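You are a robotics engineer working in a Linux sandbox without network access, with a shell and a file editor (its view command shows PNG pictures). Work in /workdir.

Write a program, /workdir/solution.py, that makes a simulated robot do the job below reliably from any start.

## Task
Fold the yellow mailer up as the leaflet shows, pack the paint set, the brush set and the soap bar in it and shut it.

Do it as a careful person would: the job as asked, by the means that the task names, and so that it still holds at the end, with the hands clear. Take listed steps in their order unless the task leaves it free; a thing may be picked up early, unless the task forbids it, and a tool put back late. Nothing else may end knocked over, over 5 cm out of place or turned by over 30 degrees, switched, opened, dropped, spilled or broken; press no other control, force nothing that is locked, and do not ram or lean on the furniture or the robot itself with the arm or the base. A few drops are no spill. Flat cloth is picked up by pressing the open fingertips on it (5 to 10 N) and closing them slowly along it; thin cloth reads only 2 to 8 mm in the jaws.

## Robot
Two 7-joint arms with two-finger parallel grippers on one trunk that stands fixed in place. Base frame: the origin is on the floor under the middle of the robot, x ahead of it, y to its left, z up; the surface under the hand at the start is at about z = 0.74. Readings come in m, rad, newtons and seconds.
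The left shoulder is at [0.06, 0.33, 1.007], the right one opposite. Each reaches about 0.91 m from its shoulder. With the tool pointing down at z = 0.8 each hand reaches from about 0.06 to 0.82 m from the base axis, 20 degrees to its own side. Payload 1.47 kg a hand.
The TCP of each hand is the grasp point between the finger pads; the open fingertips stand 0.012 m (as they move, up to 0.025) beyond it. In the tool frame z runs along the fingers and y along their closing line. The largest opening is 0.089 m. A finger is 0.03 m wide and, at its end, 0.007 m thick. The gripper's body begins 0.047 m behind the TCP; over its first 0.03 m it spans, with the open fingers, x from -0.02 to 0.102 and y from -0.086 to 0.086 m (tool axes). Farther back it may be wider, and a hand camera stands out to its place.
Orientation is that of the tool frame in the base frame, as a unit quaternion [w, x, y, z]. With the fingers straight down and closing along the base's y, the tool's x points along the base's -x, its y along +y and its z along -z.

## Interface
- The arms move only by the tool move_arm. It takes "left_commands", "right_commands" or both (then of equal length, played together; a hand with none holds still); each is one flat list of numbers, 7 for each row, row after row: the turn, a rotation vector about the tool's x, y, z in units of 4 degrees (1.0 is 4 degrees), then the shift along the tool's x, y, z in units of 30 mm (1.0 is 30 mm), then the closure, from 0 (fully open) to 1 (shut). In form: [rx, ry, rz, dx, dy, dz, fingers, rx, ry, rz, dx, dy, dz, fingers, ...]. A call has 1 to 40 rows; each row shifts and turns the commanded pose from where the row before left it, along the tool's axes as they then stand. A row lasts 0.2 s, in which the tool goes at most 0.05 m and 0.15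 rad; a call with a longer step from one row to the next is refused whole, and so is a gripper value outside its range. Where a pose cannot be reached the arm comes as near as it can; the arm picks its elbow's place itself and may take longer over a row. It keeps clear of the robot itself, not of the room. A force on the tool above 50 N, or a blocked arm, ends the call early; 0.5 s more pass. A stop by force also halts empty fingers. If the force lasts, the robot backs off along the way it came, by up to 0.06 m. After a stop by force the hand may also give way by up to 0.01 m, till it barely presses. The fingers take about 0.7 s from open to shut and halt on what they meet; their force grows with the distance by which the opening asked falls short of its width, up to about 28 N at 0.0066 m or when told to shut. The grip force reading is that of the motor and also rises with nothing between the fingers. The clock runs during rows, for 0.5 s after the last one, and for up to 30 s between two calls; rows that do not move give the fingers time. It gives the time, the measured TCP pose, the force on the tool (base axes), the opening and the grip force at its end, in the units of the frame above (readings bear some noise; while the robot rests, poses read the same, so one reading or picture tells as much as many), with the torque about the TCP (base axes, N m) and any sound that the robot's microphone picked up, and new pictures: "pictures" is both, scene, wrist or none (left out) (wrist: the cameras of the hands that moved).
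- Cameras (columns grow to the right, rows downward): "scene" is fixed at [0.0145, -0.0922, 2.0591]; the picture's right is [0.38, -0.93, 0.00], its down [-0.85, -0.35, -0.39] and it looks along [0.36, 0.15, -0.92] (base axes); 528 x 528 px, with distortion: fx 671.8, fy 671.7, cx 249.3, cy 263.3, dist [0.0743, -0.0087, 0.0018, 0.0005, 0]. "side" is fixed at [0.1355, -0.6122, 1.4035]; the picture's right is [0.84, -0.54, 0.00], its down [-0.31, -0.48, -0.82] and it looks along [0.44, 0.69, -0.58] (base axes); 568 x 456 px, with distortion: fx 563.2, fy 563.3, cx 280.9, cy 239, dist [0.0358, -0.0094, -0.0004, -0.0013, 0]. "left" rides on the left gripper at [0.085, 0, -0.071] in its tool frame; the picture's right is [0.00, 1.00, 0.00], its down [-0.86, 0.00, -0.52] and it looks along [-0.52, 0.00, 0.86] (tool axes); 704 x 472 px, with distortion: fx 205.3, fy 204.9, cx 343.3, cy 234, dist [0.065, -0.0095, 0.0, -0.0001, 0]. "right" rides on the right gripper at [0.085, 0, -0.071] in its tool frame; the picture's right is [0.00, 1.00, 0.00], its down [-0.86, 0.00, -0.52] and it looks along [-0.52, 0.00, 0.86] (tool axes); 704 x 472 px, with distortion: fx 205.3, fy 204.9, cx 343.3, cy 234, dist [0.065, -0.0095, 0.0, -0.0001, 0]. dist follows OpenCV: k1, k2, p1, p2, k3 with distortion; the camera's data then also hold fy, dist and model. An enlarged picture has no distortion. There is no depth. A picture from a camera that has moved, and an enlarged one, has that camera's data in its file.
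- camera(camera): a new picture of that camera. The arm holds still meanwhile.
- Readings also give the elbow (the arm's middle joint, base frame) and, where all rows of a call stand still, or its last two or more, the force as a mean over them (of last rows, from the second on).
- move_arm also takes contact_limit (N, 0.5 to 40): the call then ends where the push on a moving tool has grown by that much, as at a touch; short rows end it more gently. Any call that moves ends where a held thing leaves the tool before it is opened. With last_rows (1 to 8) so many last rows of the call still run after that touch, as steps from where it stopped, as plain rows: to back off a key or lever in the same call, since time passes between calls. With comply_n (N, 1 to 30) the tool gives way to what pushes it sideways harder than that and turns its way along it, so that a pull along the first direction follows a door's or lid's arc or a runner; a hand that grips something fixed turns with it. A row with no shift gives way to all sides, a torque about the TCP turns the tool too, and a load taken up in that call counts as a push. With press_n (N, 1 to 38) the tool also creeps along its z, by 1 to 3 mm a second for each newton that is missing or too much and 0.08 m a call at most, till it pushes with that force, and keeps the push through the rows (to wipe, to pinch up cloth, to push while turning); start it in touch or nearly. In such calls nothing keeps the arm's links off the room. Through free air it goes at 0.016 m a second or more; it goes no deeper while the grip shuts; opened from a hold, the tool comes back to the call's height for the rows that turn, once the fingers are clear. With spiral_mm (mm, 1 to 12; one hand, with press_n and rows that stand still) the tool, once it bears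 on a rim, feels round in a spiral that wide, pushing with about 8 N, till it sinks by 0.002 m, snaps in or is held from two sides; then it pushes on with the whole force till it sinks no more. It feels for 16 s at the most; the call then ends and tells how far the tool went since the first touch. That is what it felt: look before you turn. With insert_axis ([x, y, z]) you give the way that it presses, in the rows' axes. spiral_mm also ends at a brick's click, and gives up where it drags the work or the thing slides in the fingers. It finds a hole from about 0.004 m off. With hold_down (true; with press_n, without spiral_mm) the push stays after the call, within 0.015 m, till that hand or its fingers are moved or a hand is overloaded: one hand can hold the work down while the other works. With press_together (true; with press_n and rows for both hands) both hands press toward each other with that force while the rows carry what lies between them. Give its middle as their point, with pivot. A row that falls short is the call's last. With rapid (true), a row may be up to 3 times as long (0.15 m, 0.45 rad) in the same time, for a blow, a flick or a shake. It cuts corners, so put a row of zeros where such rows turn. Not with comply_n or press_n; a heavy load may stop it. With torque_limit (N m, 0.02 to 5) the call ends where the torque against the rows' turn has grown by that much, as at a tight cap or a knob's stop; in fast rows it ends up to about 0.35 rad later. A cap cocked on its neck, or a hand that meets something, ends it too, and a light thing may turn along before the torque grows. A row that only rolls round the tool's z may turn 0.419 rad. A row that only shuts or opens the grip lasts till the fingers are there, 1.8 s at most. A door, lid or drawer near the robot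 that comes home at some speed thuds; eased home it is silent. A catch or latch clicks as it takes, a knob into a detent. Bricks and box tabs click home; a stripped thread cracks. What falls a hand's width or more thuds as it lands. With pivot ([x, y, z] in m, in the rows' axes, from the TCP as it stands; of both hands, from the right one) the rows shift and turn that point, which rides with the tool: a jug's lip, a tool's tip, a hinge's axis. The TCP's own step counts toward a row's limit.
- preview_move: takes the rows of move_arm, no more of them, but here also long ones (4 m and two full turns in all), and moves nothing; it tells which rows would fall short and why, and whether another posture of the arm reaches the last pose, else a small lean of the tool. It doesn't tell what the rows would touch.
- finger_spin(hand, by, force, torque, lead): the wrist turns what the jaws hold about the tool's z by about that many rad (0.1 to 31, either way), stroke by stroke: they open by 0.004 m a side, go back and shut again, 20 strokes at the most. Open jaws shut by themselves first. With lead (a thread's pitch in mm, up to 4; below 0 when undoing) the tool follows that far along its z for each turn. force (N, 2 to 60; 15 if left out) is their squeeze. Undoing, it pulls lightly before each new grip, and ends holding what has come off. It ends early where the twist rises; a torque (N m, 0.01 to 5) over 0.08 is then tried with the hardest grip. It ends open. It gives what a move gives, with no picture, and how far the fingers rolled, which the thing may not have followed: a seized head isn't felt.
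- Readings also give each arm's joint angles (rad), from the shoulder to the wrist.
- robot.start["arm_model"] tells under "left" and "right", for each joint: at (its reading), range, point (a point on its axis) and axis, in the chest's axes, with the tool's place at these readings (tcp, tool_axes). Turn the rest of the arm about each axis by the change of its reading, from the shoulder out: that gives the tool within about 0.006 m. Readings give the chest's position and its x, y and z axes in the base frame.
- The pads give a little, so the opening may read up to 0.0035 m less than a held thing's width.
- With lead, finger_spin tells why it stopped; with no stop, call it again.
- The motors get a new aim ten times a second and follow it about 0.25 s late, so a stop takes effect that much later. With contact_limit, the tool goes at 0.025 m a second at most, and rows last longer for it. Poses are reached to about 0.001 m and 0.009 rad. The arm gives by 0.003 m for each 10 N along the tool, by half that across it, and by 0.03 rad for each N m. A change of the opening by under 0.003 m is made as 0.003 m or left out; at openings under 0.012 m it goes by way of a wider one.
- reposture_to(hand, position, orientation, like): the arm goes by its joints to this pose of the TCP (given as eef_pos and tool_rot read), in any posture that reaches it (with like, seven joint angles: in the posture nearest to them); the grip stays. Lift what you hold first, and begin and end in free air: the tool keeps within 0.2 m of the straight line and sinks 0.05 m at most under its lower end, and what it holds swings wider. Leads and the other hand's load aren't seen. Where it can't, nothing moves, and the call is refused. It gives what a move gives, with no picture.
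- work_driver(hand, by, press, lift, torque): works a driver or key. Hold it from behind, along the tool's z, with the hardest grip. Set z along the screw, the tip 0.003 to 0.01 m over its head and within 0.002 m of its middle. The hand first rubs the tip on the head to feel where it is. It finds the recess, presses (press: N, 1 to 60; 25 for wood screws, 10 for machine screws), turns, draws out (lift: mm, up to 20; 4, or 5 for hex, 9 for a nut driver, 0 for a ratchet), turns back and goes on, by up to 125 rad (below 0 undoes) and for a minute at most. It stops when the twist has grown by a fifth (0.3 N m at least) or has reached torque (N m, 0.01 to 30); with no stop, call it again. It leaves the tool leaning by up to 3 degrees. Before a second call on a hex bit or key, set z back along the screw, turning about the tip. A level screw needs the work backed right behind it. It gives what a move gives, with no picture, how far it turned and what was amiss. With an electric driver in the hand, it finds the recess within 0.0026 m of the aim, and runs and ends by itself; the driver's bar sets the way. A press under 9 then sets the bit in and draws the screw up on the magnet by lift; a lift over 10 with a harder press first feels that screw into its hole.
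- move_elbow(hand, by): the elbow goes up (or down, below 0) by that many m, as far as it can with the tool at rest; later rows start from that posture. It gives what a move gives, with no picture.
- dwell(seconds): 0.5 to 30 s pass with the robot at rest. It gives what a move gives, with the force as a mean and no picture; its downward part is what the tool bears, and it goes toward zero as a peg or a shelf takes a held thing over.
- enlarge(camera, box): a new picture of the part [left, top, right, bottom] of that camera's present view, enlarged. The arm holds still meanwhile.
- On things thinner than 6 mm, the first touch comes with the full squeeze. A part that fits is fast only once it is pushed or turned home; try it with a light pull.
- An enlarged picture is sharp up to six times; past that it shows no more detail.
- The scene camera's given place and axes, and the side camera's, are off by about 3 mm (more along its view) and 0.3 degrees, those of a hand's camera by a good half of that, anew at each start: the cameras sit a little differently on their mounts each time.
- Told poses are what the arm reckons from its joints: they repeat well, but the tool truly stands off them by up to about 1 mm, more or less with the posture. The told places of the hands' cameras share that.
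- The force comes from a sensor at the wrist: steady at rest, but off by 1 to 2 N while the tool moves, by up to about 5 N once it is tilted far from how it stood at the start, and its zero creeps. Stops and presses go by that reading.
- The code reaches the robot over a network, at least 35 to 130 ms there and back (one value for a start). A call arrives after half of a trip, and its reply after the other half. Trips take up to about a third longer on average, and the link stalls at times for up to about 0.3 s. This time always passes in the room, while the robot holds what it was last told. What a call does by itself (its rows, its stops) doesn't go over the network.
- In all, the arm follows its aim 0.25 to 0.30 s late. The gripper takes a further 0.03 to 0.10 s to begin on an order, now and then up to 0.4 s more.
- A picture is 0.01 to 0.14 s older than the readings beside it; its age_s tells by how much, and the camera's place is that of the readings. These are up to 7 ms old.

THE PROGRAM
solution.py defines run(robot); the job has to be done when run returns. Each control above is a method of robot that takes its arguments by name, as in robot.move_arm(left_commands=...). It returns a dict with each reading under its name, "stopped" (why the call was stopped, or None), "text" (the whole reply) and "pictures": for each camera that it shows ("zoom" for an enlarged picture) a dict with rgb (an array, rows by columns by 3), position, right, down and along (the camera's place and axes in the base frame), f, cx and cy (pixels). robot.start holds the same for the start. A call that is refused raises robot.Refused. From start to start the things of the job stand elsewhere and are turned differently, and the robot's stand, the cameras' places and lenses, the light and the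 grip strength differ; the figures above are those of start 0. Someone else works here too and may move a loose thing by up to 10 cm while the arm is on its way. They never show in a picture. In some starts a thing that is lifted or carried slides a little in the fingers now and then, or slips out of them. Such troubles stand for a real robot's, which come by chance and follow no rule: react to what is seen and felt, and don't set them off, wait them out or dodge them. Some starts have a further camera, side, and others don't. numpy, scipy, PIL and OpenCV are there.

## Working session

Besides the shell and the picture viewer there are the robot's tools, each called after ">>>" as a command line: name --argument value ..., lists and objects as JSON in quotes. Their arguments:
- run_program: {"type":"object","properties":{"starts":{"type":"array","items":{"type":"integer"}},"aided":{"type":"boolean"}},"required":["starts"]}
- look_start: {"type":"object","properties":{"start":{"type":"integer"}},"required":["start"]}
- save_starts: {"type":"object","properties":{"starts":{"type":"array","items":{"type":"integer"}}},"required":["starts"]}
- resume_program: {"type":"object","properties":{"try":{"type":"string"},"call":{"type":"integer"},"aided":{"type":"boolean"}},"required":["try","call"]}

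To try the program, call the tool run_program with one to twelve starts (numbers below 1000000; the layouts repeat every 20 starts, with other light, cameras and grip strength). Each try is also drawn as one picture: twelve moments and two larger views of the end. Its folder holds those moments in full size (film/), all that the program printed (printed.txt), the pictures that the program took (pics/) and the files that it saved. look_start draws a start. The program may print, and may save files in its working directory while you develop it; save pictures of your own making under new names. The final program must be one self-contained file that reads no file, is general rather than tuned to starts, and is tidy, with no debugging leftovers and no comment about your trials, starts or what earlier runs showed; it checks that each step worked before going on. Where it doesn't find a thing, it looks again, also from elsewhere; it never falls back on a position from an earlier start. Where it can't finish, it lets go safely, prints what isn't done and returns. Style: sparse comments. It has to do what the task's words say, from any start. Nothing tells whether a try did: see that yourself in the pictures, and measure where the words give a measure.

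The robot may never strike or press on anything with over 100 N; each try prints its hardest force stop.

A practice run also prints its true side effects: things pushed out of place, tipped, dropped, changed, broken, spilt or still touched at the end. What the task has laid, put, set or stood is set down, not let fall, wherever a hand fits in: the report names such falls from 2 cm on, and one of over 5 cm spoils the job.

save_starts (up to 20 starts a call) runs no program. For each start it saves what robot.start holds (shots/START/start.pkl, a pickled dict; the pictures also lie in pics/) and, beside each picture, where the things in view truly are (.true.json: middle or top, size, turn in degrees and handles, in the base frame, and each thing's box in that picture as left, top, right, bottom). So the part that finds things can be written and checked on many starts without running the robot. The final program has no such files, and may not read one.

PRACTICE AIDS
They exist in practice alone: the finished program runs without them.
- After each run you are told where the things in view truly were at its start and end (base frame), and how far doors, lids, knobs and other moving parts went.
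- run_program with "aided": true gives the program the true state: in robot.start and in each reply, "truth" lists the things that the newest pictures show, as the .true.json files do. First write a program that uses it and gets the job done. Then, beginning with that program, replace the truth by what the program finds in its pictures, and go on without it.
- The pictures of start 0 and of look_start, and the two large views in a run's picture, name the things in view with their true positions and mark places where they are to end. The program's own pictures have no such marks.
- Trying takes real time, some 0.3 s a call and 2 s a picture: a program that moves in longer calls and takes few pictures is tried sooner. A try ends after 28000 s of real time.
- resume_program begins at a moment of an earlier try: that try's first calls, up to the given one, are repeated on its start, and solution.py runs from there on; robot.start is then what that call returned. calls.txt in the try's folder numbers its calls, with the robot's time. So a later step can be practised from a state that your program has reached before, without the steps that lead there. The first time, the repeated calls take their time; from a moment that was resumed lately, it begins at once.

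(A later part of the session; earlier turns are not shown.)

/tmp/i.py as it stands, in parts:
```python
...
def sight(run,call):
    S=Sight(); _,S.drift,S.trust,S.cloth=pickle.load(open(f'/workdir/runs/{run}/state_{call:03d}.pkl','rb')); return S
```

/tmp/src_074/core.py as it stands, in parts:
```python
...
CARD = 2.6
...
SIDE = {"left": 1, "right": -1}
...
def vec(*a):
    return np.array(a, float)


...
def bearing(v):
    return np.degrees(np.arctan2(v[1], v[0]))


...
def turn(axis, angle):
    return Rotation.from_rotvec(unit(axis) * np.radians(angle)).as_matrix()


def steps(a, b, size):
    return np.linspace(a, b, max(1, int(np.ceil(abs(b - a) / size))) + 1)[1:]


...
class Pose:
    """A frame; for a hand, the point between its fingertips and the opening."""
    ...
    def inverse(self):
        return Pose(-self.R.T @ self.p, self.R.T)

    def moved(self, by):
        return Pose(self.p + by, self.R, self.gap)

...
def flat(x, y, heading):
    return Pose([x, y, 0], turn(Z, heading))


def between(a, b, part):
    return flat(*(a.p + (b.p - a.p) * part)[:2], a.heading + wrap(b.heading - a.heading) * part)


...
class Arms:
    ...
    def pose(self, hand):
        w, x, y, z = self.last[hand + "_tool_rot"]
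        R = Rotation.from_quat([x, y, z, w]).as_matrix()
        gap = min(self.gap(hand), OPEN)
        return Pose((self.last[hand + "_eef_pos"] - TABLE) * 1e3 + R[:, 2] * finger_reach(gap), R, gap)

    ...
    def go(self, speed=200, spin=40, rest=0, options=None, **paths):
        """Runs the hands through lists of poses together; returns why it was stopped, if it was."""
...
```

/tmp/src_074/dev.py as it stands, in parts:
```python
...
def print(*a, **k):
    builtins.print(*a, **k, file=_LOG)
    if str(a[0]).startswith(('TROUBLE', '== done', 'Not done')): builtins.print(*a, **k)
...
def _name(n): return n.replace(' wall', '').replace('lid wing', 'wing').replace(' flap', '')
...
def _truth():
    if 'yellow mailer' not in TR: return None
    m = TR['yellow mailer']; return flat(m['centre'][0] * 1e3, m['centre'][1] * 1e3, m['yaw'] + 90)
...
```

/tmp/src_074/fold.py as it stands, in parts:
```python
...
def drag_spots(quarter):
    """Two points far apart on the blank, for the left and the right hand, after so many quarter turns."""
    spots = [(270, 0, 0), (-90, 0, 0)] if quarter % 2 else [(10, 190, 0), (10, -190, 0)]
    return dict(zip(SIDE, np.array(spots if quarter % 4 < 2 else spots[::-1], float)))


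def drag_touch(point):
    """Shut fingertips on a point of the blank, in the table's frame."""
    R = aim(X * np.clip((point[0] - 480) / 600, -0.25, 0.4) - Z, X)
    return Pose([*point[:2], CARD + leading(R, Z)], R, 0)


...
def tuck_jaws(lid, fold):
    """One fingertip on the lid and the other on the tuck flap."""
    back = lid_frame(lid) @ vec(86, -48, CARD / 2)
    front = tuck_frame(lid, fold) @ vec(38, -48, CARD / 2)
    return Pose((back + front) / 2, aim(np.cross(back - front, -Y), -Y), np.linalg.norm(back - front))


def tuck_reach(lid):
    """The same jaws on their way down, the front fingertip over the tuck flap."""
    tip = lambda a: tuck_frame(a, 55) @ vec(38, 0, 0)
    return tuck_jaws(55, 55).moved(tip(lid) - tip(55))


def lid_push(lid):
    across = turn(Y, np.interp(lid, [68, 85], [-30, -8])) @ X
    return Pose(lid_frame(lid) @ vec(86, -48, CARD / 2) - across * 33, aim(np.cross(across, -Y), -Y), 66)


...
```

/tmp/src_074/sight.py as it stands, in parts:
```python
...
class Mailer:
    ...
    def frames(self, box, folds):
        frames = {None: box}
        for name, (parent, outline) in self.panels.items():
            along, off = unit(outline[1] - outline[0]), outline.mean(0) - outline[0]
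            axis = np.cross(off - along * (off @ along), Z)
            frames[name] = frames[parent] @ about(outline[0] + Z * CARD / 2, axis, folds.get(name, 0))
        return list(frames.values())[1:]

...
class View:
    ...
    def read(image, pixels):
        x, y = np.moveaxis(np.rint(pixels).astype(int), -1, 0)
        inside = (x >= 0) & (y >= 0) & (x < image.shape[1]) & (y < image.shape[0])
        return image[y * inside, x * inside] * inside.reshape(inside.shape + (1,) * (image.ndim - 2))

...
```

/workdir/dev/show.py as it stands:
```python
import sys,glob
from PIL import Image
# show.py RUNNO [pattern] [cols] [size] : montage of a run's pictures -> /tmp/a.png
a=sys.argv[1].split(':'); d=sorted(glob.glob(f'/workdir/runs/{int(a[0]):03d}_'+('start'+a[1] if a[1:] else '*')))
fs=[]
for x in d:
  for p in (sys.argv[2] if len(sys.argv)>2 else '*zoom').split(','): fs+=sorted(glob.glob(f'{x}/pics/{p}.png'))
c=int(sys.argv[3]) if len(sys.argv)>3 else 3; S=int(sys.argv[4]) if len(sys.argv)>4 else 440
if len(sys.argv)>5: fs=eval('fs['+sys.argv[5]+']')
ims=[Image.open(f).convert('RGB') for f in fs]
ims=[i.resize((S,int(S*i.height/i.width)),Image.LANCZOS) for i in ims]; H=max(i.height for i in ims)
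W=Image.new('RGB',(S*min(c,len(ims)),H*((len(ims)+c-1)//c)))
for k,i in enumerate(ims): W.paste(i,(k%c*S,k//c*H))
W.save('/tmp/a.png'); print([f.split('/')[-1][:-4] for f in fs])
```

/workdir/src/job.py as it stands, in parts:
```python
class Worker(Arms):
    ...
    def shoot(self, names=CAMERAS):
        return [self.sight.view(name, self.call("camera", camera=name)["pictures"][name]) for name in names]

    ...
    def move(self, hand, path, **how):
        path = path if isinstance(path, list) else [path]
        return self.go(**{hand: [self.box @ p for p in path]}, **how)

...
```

View /workdir/runs/074_start63/film.png

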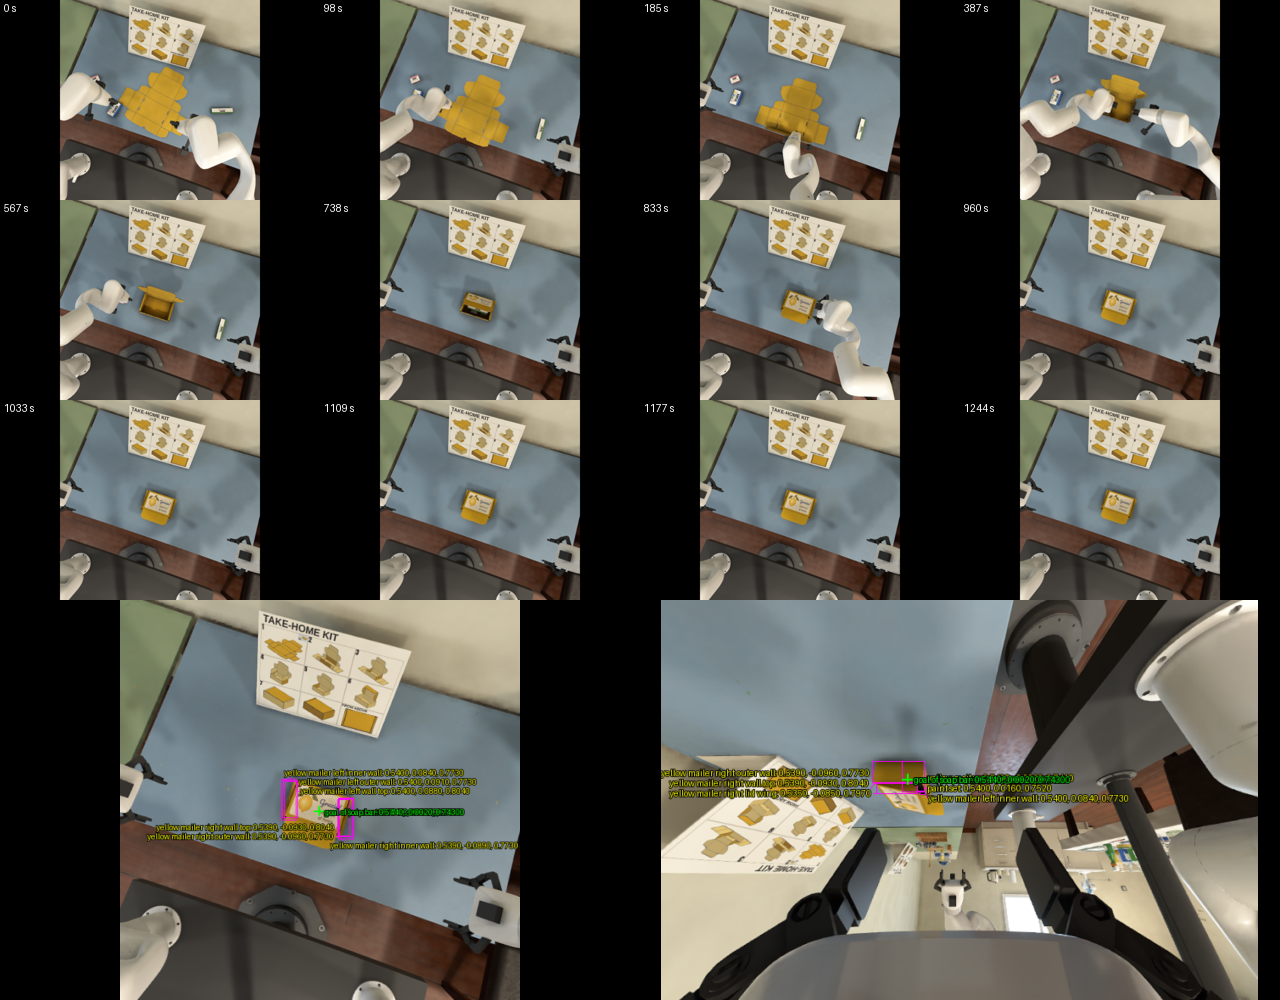

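```bash
cd /workdir; sed -n 338,382p runs/074_start63/calls.txt | tr '\n' ';'; echo; python3 - <<'E'
from PIL import Image
ims=[]
for run,ns in (('074_start63',['382','386','414']),('074_start41',['447','451','479'])):
    row=[]
    for n in ns:
        for k,c,box in ((1,'left',(230,60,470,260)),):
            im=Image.open(f'runs/{run}/pics/{int(n)+k}_{c}.png').convert('RGB').crop(box).resize((480,400),Image.LANCZOS); row.append(im)
    ims.append(row)
W=Image.new('RGB',(1440,800))
for j,r in enumerate(ims):
    for i,im in enumerate(r): W.paste(im,(480*i,400*j))
W.save('/tmp/a.png')
E
grep -h -E "^   (tuck|shut) " runs/072_*/log.txt | cut -c1-120
```

```text
338 693.2 s move_arm;339 694.8 s move_arm;340 700.3 s move_arm;341 720.9 s dwell;342 722.1 s move_arm;343 723.5 s move_arm;344 728.4 s move_arm;345 730.4 s reposture_to;346 735.2 s move_arm;347 737.5 s reposture_to;348 737.6 s camera;349 737.7 s camera;350 737.8 s camera;351 741.0 s move_arm;352 741.1 s camera;353 741.2 s camera;354 741.3 s camera;355 742.5 s move_arm;356 744.4 s move_arm;357 745.6 s move_arm;358 746.6 s move_arm;359 750.0 s move_arm;360 751.5 s move_arm;361 753.1 s move_arm;362 758.6 s move_arm;363 771.2 s dwell;364 773.8 s move_arm;365 775.3 s move_arm;366 776.5 s move_arm;367 781.4 s move_arm;368 784.6 s move_arm;369 786.9 s move_arm;370 788.5 s move_arm;371 791.5 s move_arm;372 812.1 s dwell;373 813.8 s move_arm;374 814.7 s move_arm;375 821.1 s move_arm;376 822.1 s move_arm;377 825.0 s move_arm;378 825.1 s camera;379 825.2 s camera;380 825.3 s camera;381 827.3 s move_arm;382 828.5 s move_arm;
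   tuck #412 l [-27.8  47.1 106.6] g42.3 F[-2.1  0.8  2.1]
   shut #414 l [-56.8  47.4  58.9] g66.4 F[-0.1  1.3  3. ]
   tuck #397 l [-29.1  47.5 106.4] g42.1 F[-2.3  0.5  3.9]
   shut #399 l [-57.   47.6  58.2] g66.7 F[-0.2  0.6  4.2]
   tuck #401 l [-28.9  47.6 105.9] g42.0 F[-3.1  0.6  2.8]
   shut #403 l [-57.1  47.6  57.9] g66.0 F[-0.5  1.3  4.1]
   tuck #470 l [-28.4  47.  106.3] g42.0 F[-2.6  0.8  0.9]
   shut #472 l [-56.9  47.1  57.6] g66.4 F[0.9 1.1 2. ]
   tuck #428 l [-28.4  47.6 106.5] g41.5 F[-3.2  0.5  1.5]
   shut #430 l [-56.6  47.6  59. ] g66.7 F[-0.7  1.2  3.3]
   tuck #384 l [-28.2  48.  105.9] g42.3 F[-4.4  0.9  2.5]
   shut #386 l [-56.6  47.1  57.4] g66.3 F[ 0.3 -0.8  2.4]
   tuck #412 l [-28.7  47.7 105.9] g42.2 F[-3.4  1.9  2.4]
   shut #414 l [-56.9  48.2  57.7] g66.9 F[-0.8  1.8  3.9]
   tuck #386 l [-29.   48.4 105.8] g42.0 F[-2.8  1.   2.5]
   shut #388 l [-57.3  47.9  57.8] g66.4 F[0.1 0.5 2.7]
   tuck #412 l [-28.1  48.4 106.3] g41.9 F[-2.9  0.5  3.3]
   shut #414 l [-56.9  48.   57.6] g66.0 F[-0.7  0.9  4. ]
   tuck #422 l [-29.1  48.2 105.5] g42.5 F[-3.2  1.   2.2]
   shut #424 l [-56.8  47.9  58.3] g66.4 F[-0.3  0.5  4. ]
   tuck #398 l [-28.3  47.9 106.7] g42.1 F[-2.8  1.2  2.6]
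   shut #400 l [-56.3  48.5  58.2] g66.2 F[-0.2  1.   3.1]
   tuck #375 l [-29.5  47.6 106.2] g42.1 F[-2.6  0.1  2.1]
   shut #377 l [-57.6  48.4  57.4] g65.9 F[-0.2  0.6  3.3]
```

View /tmp/a.png

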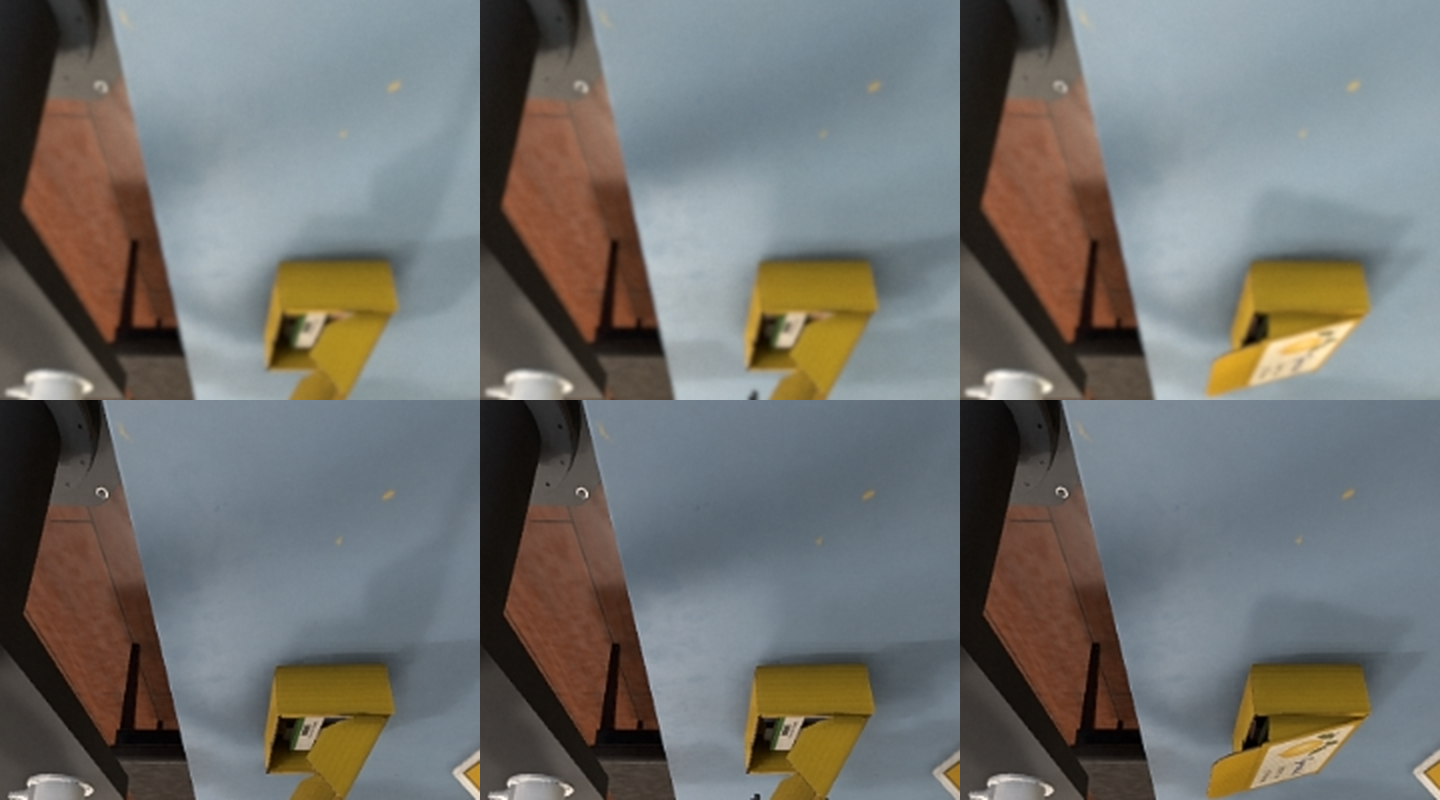

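```bash
cd /workdir; ./mk <<'E'
def tip(A):
    t = _truth(); N = {_name(n): a for n, a in NOW.items()}
    if 'lid' in N and 'tuck' in N and 'back' in N:
        fr = dict(zip(A.sight.mailer.panels, A.sight.mailer.frames(flat(0, 0, 0), N)))
        print('      tuck tip', fr['tuck'] @ vec(301, 0, 0), 'front top', fr['front'] @ vec(-124.5, 0, CARD), 'tilt', TR['yellow mailer']['tilt'])
def trial(A):
    PEEK[0] = True
    p = A.pose('left'); b = Pose(p.p, p.R) @ tuck_reach(15).inverse(); A.box = flat(*b.p[:2], b.heading); print('box', b.p, b.heading)
    def n(tag): A.note(tag, 'left', 'right'); tip(A)
    n('over')
    A.move("left", [tuck_reach(a) for a in steps(15, 55, 8)], speed=60); n('reach')
    A.move("left", [tuck_jaws(55, a) for a in steps(55, 90, 8)], speed=40); n('90')
    A.move("left", [tuck_jaws(55, a) for a in steps(90, 113, 8)], speed=40); n('113')
    for a in (58, 61, 64, 68):
        A.move("left", tuck_jaws(a, 113), speed=30); n(str(a))
    A.move("left", [lid_push(a) for a in np.linspace(68, 93, 6)], speed=30, rest=1); n('shut')
E
```

```text
(no output)
```

>>> resume_program --try "074_start63" --call 367 --aided true

```text
start 63: the program ran to its end; ended at 799 s after 35 calls; force stops 0; side effects: kit box lid is still touched; kit box right roll is still touched; picture: runs/075_start63/film.png
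truly, at the start (base frame, m): yellow mailer middle [0.495, 0.018, 0.741], turned -100.0 degrees; paint set middle [0.428, 0.251, 0.749], turned 168.0 degrees; yellow mailer inside top [0.499, 0.018, 0.743], turned -100.0 degrees; brush set middle [0.632, -0.39, 0.748], turned 110.0 degrees; soap bar middle [0.57, 0.439, 0.749], turned -48.0 degrees; yellow mailer right inner wall middle [0.46, -0.173, 0.741], turned to 0.0 degrees (shut 90.0, open 0.0); yellow mailer right wall top middle [0.466, -0.139, 0.741], turned to 0.0 degrees (shut 90.0, open 0.0); yellow mailer right outer wall middle [0.472, -0.105, 0.741], turned to 0.0 degrees (shut 90.0, open 0.0); yellow mailer right front ear middle [0.384, -0.081, 0.741], turned to -0.0 degrees (shut 90.0, open 0.0); yellow mailer left front ear middle [0.426, 0.15, 0.741], turned to -0.0 degrees (shut 90.0, open 0.0); yellow mailer left inner wall middle [0.53, 0.209, 0.741], turned to 0.0 degrees (shut 90.0, open 0.0); yellow mailer left wall top middle [0.524, 0.176, 0.741], turned to 0.0 degrees (shut 90.0, open 0.0); yellow mailer right back ear middle [0.564, -0.114, 0.741], turned to 0.0 degrees (shut 90.0, open 0.0); yellow mailer left outer wall middle [0.517, 0.141, 0.741], turned to 0.0 degrees (shut 90.0, open 0.0); yellow mailer front wall middle [0.404, 0.035, 0.741], turned to 0.0 degrees (shut 90.0, open 0.0); yellow mailer left back ear middle [0.606, 0.117, 0.741], turned to 0.0 degrees (shut 90.0, open 0.0)
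truly, at the end (base frame, m): yellow mailer middle [0.527, 0.001, 0.741], turned -90.0 degrees; paint set middle [0.528, 0.018, 0.752], turned 0.0 degrees; yellow mailer inside top [0.531, 0.001, 0.743], turned -90.0 degrees; soap bar middle [0.519, -0.05, 0.752], turned -180.0 degrees; yellow mailer right wall top middle [0.528, -0.089, 0.804], turned to 94.5 degrees (shut 90.0, open 0.0); yellow mailer right outer wall middle [0.528, -0.093, 0.773], turned to 89.6 degrees (shut 90.0, open 0.0); yellow mailer right lid wing middle [0.528, -0.082, 0.779], turned to 88.3 degrees (shut 90.0, open 0.0); yellow mailer right inner wall middle [0.528, -0.086, 0.773], turned to 85.5 degrees (shut 90.0, open 0.0); yellow mailer right front ear middle [0.493, -0.09, 0.772], turned to 89.5 degrees (shut 90.0, open 0.0); yellow mailer right back ear middle [0.561, -0.089, 0.771], turned to 89.6 degrees (shut 90.0, open 0.0); yellow mailer front wall middle [0.465, 0.0, 0.773], turned to 89.4 degrees (shut 90.0, open 0.0); yellow mailer tuck flap middle [0.468, 0.0, 0.772], turned to 88.3 degrees (shut 90.0, open 0.0); yellow mailer left front ear middle [0.492, 0.091, 0.772], turned to 89.5 degrees (shut 90.0, open 0.0); yellow mailer left wall top middle [0.526, 0.091, 0.804], turned to 94.9 degrees (shut 90.0, open 0.0); yellow mailer lid middle [0.527, 0.001, 0.802], turned to 91.3 degrees (shut 90.0, open 0.0); yellow mailer left lid wing middle [0.527, 0.084, 0.779], turned to 88.0 degrees (shut 90.0, open 0.0)
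truly, parts that move: yellow mailer right inner wall turns from 90 (shut) to 0 (open) degrees: 0 at the start, 0 to 110.5 on the way, 85.5 at the end; yellow mailer right wall top turns from 90 (shut) to 0 (open) degrees: 0 at the start, 0 to 98.5 on the way, 94.5 at the end; yellow mailer right outer wall turns from 90 (shut) to 0 (open) degrees: 0 at the start, 0 to 92.5 on the way, 89.6 at the end; yellow mailer right front ear turns from 90 (shut) to 0 (open) degrees: -0 at the start, -0.5 to 150 on the way, 89.5 at the end; yellow mailer left front ear turns from 90 (shut) to 0 (open) degrees: -0 at the start, -0.5 to 150.3 on the way, 89.5 at the end; yellow mailer left inner wall turns from 90 (shut) to 0 (open) degrees: 0 at the start, 0 to 108.6 on the way, 86.4 at the end; yellow mailer left wall top turns from 90 (shut) to 0 (open) degrees: 0 at the start, -0.1 to 99.3 on the way, 94.9 at the end; yellow mailer right back ear turns from 90 (shut) to 0 (open) degrees: 0 at the start, -1.3 to 151 on the way, 89.6 at the end
```

```bash
cd /workdir; sed -E 's/ (l|r)(be|fe|i|o|t):[0-9.]+//g; s/TAB.*//' runs/075_start63/log.txt | cut -c1-260
```

```text
box [523.9  -1.6   1. ] 0.8858415710747244
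   over #3 l [ 26.4  47.6 191.9] g64.8 F[-0.1  0.6  1.3] r [   0.9 -103.5   60.9] g89.2 F[-2.9 -1.2 12. ] [525.   1.   1.] back:90.2 front:89.5 lw:84.9 lid:31.8 rw:84.9 tuck:50.6 
      tuck tip [-58.4  -0.  174.3] front top [-60.7   0.   64.3] tilt 0
   reach #7 l [-40.1  47.5 117.9] g63.2 F[0.3 1.5 2.6] r [   0.9 -103.3   60.8] g89.2 F[-2.7 -0.9 11.3] [525.   1.   1.] front:89.5 lw:87.9 lid:54.5 rw:87.9 tuck:55.3 
   90 #11 l [-35.   47.5 109.1] g52.9 F[-2.8 -0.1  2.8] r [   1.3 -103.3   60.9] g89.2 F[-1.6  0.2 10.8] [525.   1.   1.] front:89.5 lw:87.9 lid:56.1 rw:87.9 tuck:84.1 
   113 #15 l [-28.   47.9 105.5] g42.3 F[-3.5  2.   3.7] r [   1.6 -103.4   61.1] g89.2 F[-1.   0.4 10.2] [527.   1.   0.] front:89.5 lw:87.9 lid:57.0 rw:88.0 tuck:105.9 
   58 #19 l [-30.1  47.9 100.4] g42.3 F[-3.   0.8  3.3] r [   1.6 -103.4   61.1] g89.2 F[-0.9  0.3 10.2] [527.   1.   0.] front:89.5 lw:87.9 lid:60.0 rw:88.0 tuck:105.9 
   61 #23 l [-31.6  47.6  96.1] g42.3 F[-2.9  0.6  3.3] r [   1.6 -103.4   61.1] g89.2 F[-1.1  0.4 10.4] [527.   1.   0.] front:89.5 lw:87.9 lid:62.0 rw:88.0 tuck:105.9 
   64 #27 l [-33.3  47.4  91.4] g42.3 F[-3.   0.5  3.6] r [   1.6 -103.4   61.1] g89.2 F[-1.   0.5 10.1] [527.   1.   0.] front:89.5 lw:87.9 lid:64.7 rw:88.0 tuck:106.3 
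   68 #31 l [-34.8  47.5  84.8] g42.3 F[-3.2  0.1  3.1] r [   1.6 -103.4   61.1] g89.2 F[-1.2  0.2 10.5] [527.   1.   0.] front:89.5 lw:87.9 lid:67.9 rw:88.1 tuck:106.4 
   shut #35 l [-57.1  47.5  57.6] g66.5 F[-0.9  1.7  4.9] r [   1.6 -103.4   61.1] g89.2 F[-1.1  0.4 10.3] [527.   1.   0.] front:89.4 lw:88.0 lid:91.3 rw:88.3 tuck:88.3 
```

```bash
cd /workdir; python3 - <<'E'
L=open('runs/074_start57/calls.txt').read().splitlines()
print(';'.join(l.replace(' s ',' ').replace('move_arm','m').replace('camera','c') for l in L[:150]))
E
ls runs/074_start57/pics | grep png | head -70 | tr '\n' ' '; ls runs/074_start57/film
```

```text
1 9.8 m;2 17.8 m;3 17.9 c;4 17.9 c;5 18.1 c;6 26.9 m;7 26.9 c;8 28.4 m;9 30.2 m;10 31.9 m;11 33.0 m;12 34.6 m;13 35.6 m;14 37.6 m;15 38.6 m;16 39.6 m;17 43.9 m;18 46.7 m;19 46.8 c;20 48.2 m;21 50.1 m;22 51.7 m;23 53.0 m;24 54.0 m;25 55.2 m;26 57.6 m;27 57.7 c;28 60.4 m;29 60.4 c;30 61.9 m;31 63.7 m;32 65.3 m;33 66.5 m;34 68.5 m;35 71.1 m;36 72.1 m;37 74.4 m;38 75.5 m;39 76.5 m;40 80.7 m;41 82.1 reposture_to;42 86.3 m;43 90.5 m;44 90.6 c;45 90.7 c;46 90.8 c;47 92.4 m;48 93.8 m;49 97.2 m;50 98.6 m;51 100.0 m;52 104.0 m;53 108.1 m;54 108.1 c;55 108.2 c;56 108.3 c;57 121.1 m;58 125.3 m;59 125.4 c;60 125.5 c;61 125.6 c;62 127.1 m;63 128.5 m;64 130.5 m;65 130.6 c;66 130.7 c;67 130.8 c;68 132.4 m;69 136.6 m;70 140.8 m;71 146.3 m;72 150.6 m;73 150.6 c;74 150.7 c;75 150.8 c;76 152.3 m;77 153.8 m;78 155.4 m;79 155.4 c;80 155.5 c;81 155.6 c;82 157.2 m;83 161.4 m;84 165.6 m;85 171.7 m;86 176.1 m;87 176.2 c;88 176.3 c;89 176.4 c;90 177.9 m;91 179.3 m;92 180.7 m;93 180.8 c;94 180.8 c;95 180.9 c;96 182.5 m;97 182.6 c;98 182.7 c;99 182.8 c;100 184.3 m;101 188.6 m;102 192.8 m;103 197.0 m;104 197.0 c;105 197.1 c;106 197.2 c;107 198.4 m;108 199.6 m;109 201.3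 m;110 202.3 m;111 203.3 m;112 204.3 m;113 204.4 c;114 204.5 c;115 204.6 c;116 208.2 m;117 209.4 m;118 210.6 m;119 213.8 m;120 216.2 m;121 217.7 m;122 218.5 m;123 220.2 m;124 224.3 m;125 225.2 m;126 228.0 m;127 253.5 dwell;128 255.9 m;129 255.9 c;130 256.0 c;131 256.1 c;132 259.9 m;133 263.9 m;134 265.7 m;135 267.3 m;136 272.7 m;137 275.5 m;138 276.7 m;139 279.3 m;140 281.5 m;141 283.0 reposture_to;142 287.5 m;143 313.1 dwell;144 315.3 m;145 316.7 m;146 318.3 m;147 324.7 m;148 328.8 reposture_to;149 328.9 c;150 328.9 c
000_left.png 000_right.png 000_scene.png 000_side.png 005_scene.png 006_left.png 007_right.png 010_left.png 025_left.png 035_left.png 038_left.png 057_scene.png 058_left.png 059_right.png 069_scene.png 070_left.png 071_right.png 075_scene.png 076_left.png 077_right.png 081_scene.png 082_left.png 083_right.png 091_scene.png 092_left.png 093_right.png 097_scene.png 098_left.png 099_right.png 107_scene.png 108_left.png 109_right.png 113_scene.png 114_left.png 115_right.png 117_scene.png 118_left.png 119_right.png 125_scene.png 126_left.png 127_right.png 134_scene.png 135_left.png 136_right.png 153_scene.png 154_left.png 155_right.png 176_scene.png 177_left.png 178_right.png 180_scene.png 181_left.png 182_right.png 201_scene.png 202_left.png 203_right.png 205_scene.png 206_left.png 207_right.png 225_scene.png 226_left.png 227_right.png 229_scene.png 230_left.png 231_right.png 242_scene.png 243_left.png 244_right.png 282_scene.png 283_left.png 00_0s.png
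01_72s.png
02_125s.png
03_197s.png
04_313s.png
05_435s.png
06_511s.png
07_625s.png
08_725s.png
09_848s.png
10_902s.png
11_984s.png
```

View /workdir/runs/074_start57/film.png

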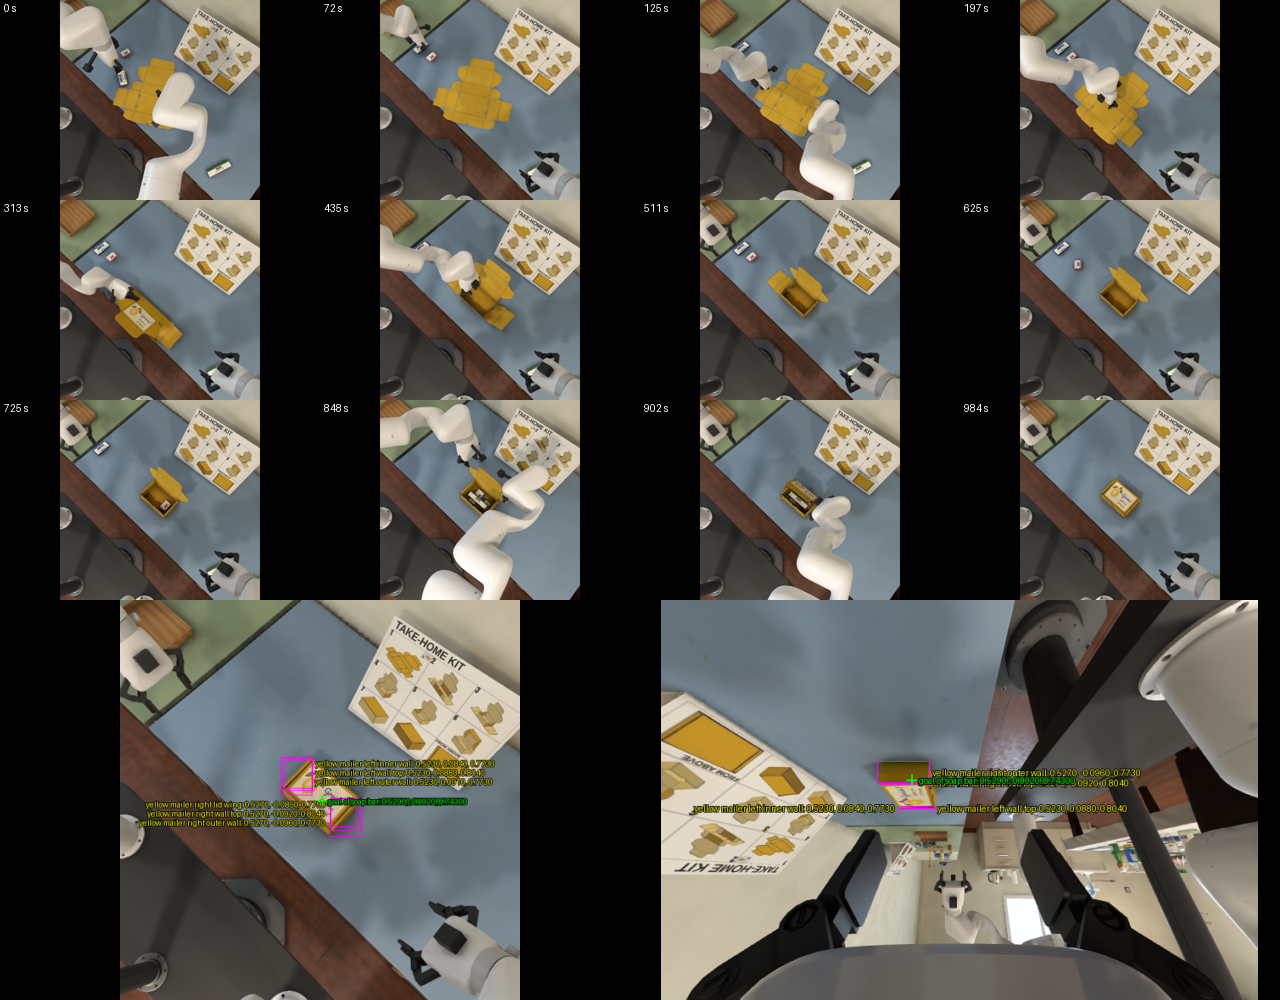

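```bash
cd /workdir; ./mk <<'E'
def trial(A):
    JOINTS[0] = VERB[0] = True
    l, r = A.pose('left').p, A.pose('right').p
    h = bearing(l - r) - 90; A.box = flat(*((l + r) / 2 - turn(Z, h) @ X * 10)[:2], h); print(A.box.p, h, l, r)
    goal = flat(335, 0, 0); spots = drag_spots(0)
    touch = lambda places, z: {hand: [drag_touch(place @ spots[hand]).moved(Z * z) for place in places] for hand in SIDE}
    A.go(**touch([A.box], -4.5), speed=25, rest=1)
    for t in np.linspace(0, 1, 9)[1:]:
        A.go(**touch([between(A.box, goal, t)], -4.5), speed=80)
    A.shoot()
E
```

```text
(no output)
```

>>> resume_program --try "074_start57" --call 47

```text
start 57: the program ran to its end; ended at 102 s after 12 calls; force stops 0; side effects: kit box left inner is still touched; picture: runs/076_start57/film.png
truly, at the start (base frame, m): yellow mailer middle [0.474, 0.013, 0.741], turned -60.0 degrees; paint set middle [0.462, 0.258, 0.749], turned 58.0 degrees; yellow mailer inside top [0.477, 0.015, 0.743], turned -60.0 degrees; brush set middle [0.459, -0.476, 0.748], turned -21.0 degrees; soap bar middle [0.602, 0.367, 0.749], turned 167.0 degrees; yellow mailer right front ear middle [0.453, -0.135, 0.741], turned to -0.0 degrees (shut 90.0, open 0.0); yellow mailer left inner wall middle [0.376, 0.181, 0.741], turned to 0.0 degrees (shut 90.0, open 0.0); yellow mailer right outer wall middle [0.536, -0.095, 0.741], turned to 0.0 degrees (shut 90.0, open 0.0); yellow mailer left wall top middle [0.394, 0.151, 0.741], turned to 0.0 degrees (shut 90.0, open 0.0); yellow mailer front wall middle [0.393, -0.034, 0.741], turned to 0.0 degrees (shut 90.0, open 0.0); yellow mailer right wall top middle [0.554, -0.125, 0.741], turned to 0.0 degrees (shut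 90.0, open 0.0); yellow mailer left outer wall middle [0.411, 0.121, 0.741], turned to 0.0 degrees (shut 90.0, open 0.0); yellow mailer left back ear middle [0.494, 0.16, 0.741], turned to 0.0 degrees (shut 90.0, open 0.0); yellow mailer right inner wall middle [0.571, -0.155, 0.741], turned to 0.0 degrees (shut 90.0, open 0.0); yellow mailer left front ear middle [0.336, 0.068, 0.741], turned to -0.0 degrees (shut 90.0, open 0.0); yellow mailer left lid wing middle [0.581, 0.197, 0.741], turned to 0.0 degrees (shut 90.0, open 0.0)
truly, at the end (base frame, m): yellow mailer middle [0.392, 0.004, 0.742], turned -76.0 degrees; paint set middle [0.519, 0.505, 0.749], turned 0.0 degrees; yellow mailer inside top [0.396, 0.005, 0.743], turned -76.0 degrees; brush set middle [0.459, -0.476, 0.748], turned -21.0 degrees; soap bar middle [0.52, 0.41, 0.749], turned -180.0 degrees; yellow mailer left inner wall middle [0.345, 0.192, 0.741], turned to 0.0 degrees (shut 90.0, open 0.0); yellow mailer left wall top middle [0.353, 0.159, 0.741], turned to -0.0 degrees (shut 90.0, open 0.0); yellow mailer right front ear middle [0.331, -0.133, 0.742], turned to 0.0 degrees (shut 90.0, open 0.0); yellow mailer left outer wall middle [0.361, 0.125, 0.741], turned to -0.0 degrees (shut 90.0, open 0.0); yellow mailer right inner wall middle [0.439, -0.185, 0.742], turned to 0.1 degrees (shut 90.0, open 0.0); yellow mailer right wall top middle [0.43, -0.151, 0.742], turned to -0.0 degrees (shut 90.0, open 0.0); yellow mailer right outer wall middle [0.422, -0.118, 0.742], turned to 0.0 degrees (shut 90.0, open 0.0); yellow mailer left back ear middle [0.452, 0.14, 0.742], turned to 0.0 degrees (shut 90.0, open 0.0); yellow mailer left front ear middle [0.274, 0.095, 0.742], turned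 to 0.0 degrees (shut 90.0, open 0.0); yellow mailer front wall middle [0.302, -0.019, 0.742], turned to 0.0 degrees (shut 90.0, open 0.0); yellow mailer right back ear middle [0.509, -0.088, 0.742], turned to 0.0 degrees (shut 90.0, open 0.0)
truly, parts that move: yellow mailer right front ear turns from 90 (shut) to 0 (open) degrees: -0 at the start, -0 to -0 on the way, 0 at the end; yellow mailer left inner wall turns from 90 (shut) to 0 (open) degrees: 0 at the start, 0 to 0.1 on the way, 0 at the end; yellow mailer right outer wall turns from 90 (shut) to 0 (open) degrees: 0 at the start, 0 to 0 on the way, 0 at the end; yellow mailer left wall top turns from 90 (shut) to 0 (open) degrees: 0 at the start, -0.1 to 0 on the way, -0 at the end; yellow mailer front wall turns from 90 (shut) to 0 (open) degrees: 0 at the start, 0 to 0 on the way, 0 at the end; yellow mailer right wall top turns from 90 (shut) to 0 (open) degrees: 0 at the start, -0.1 to 0 on the way, -0 at the end; yellow mailer left outer wall turns from 90 (shut) to 0 (open) degrees: 0 at the start, 0 to 0 on the way, -0 at the end; yellow mailer left back ear turns from 90 (shut) to 0 (open) degrees: 0 at the start, 0 to 0 on the way, 0 at the end
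```

```bash
cd /workdir; cat runs/076_start57/log.txt | cut -c1-200; python3 dev/show.py 074:57 '057_scene,069_scene' 2 600
```

```text
[474.1  13.3   0. ] 30.2288870347284 [386.9 182.8  10.7] [ 578.6 -146.2   10.4]
 #1 l q [ 0.48  0.14 -0.08  2.51  0.12  0.63  0.3 ]
 #1 t94 l [387.3 182.5   4.9] e[ 0.2 -0.1  4.4] a0.3 F[-4.   1.9 10.6] g0.0 
 #1 r q [ 0.33  0.48  0.03  2.08 -0.15  0.45  0.49]
 #1 t94 r [ 579.1 -146.1    5.5] e[ 0.9 -0.2  4.9] a0.4 F[-2.5 -2.   8. ] g0.0 
 #2 l q [ 0.48  0.13 -0.08  2.52  0.12  0.63  0.29]
 #2 t95 l [385.5 183.9   5.1] e[ 4.2 -2.3  4.4] a0.7 F[ 2.5 -1.2  6.6] g0.0 
 #2 r q [ 0.3   0.42  0.05  2.15 -0.13  0.45  0.46]
 #2 t95 r [ 553.7 -152.8    5.1] e[3.2 1.1 5.1] a0.6 F[2.5 1.2 4.6] g0.0 
 #3 l q [ 0.48  0.12 -0.08  2.54  0.12  0.63  0.28]
 #3 t96 l [379.5 186.8   5.4] e[ 3.8 -2.3  4.6] a1.1 F[ 2.4 -1.6  6.1] g0.0 
 #3 r q [ 0.29  0.37  0.07  2.23 -0.1   0.47  0.44]
 #3 t96 r [ 525.4 -159.2    4.2] e[3.4 2.1 5. ] a0.8 F[2.4 1.9 5.5] g0.0 
 #4 l q [ 0.47  0.11 -0.08  2.55  0.13  0.64  0.27]
 #4 t97 l [374.7 189.3   5.6] e[ 4.6 -1.9  4.6] a1.0 F[ 2.1 -2.4  5.9] g0.0 
 #4 r q [ 0.27  0.32  0.09  2.29 -0.07  0.5   0.41]
 #4 t97 r [ 496.8 -166.3    3.7] e[3.6 1.8 5.3] a0.6 F[2.7 1.1 5.9] g0.0 
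 #5 l q [ 0.47  0.1  -0.08  2.56  0.13  0.65  0.28]
 #5 t98 l [369.  191.1   5.5] e[ 4.1 -1.6  4.4] a0.8 F[ 2.6 -0.6  6.5] g0.0 
 #5 r q [ 0.26  0.27  0.1   2.36 -0.04  0.53  0.4 ]
 #5 t98 r [ 467.3 -172.6    3.4] e[3.3 1.6 4.9] a0.7 F[2.3 0.9 4.8] g0.0 
 #6 l q [ 0.47  0.09 -0.08  2.57  0.13  0.65  0.27]
 #6 t99 l [364.1 192.5   5.5] e[ 4.1 -0.6  4.4] a1.0 F[ 2.7 -1.2  6.6] g0.0 
 #6 r q [ 0.25  0.22  0.12  2.42 -0.    0.56  0.37]
 #6 t99 r [ 438.5 -177.5    4. ] e[3.9 1.8 4.7] a1.0 F[2.7 0.6 5.8] g0.0 
 #7 l q [ 0.47  0.08 -0.08  2.58  0.13  0.65  0.28]
 #7 t100 l [359.5 192.3   5.8] e[ 4.3 -0.7  4.5] a1.1 F[2.8 0.5 6.5] g0.0 
 #7 r q [0.24 0.17 0.14 2.48 0.04 0.6  0.35]
 #7 t100 r [ 409.  -182.2    4.7] e[4.1 1.4 4.6] a0.8 F[2.9 0.8 6. ] g0.0 
 #8 l q [ 0.47  0.08 -0.07  2.59  0.14  0.67  0.28]
 #8 t101 l [354.3 191.6   6. ] e[ 4.2 -0.3  4.6] a0.7 F[2.5 1.1 7.9] g0.0 
 #8 r q [0.24 0.12 0.15 2.54 0.08 0.63 0.33]
 #8 t101 r [ 378.8 -185.8    5.4] e[3.5 1.3 4.6] a1.0 F[3.  0.1 5.8] g0.0 
 #9 l q [ 0.48  0.07 -0.07  2.6   0.14  0.66  0.29]
 #9 t102 l [350.1 190.1   6.1] e[4.6 0.1 4.6] a1.2 F[3.3 1.5 7.5] g0.0 
 #9 r q [0.24 0.07 0.17 2.6  0.12 0.67 0.3 ]
 #9 t102 r [ 345.1 -189.2    3.6] e[0.1 0.7 2. ] a0.4 F[1.3 0.1 2.5] g0.0 
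['057_scene', '069_scene']
```

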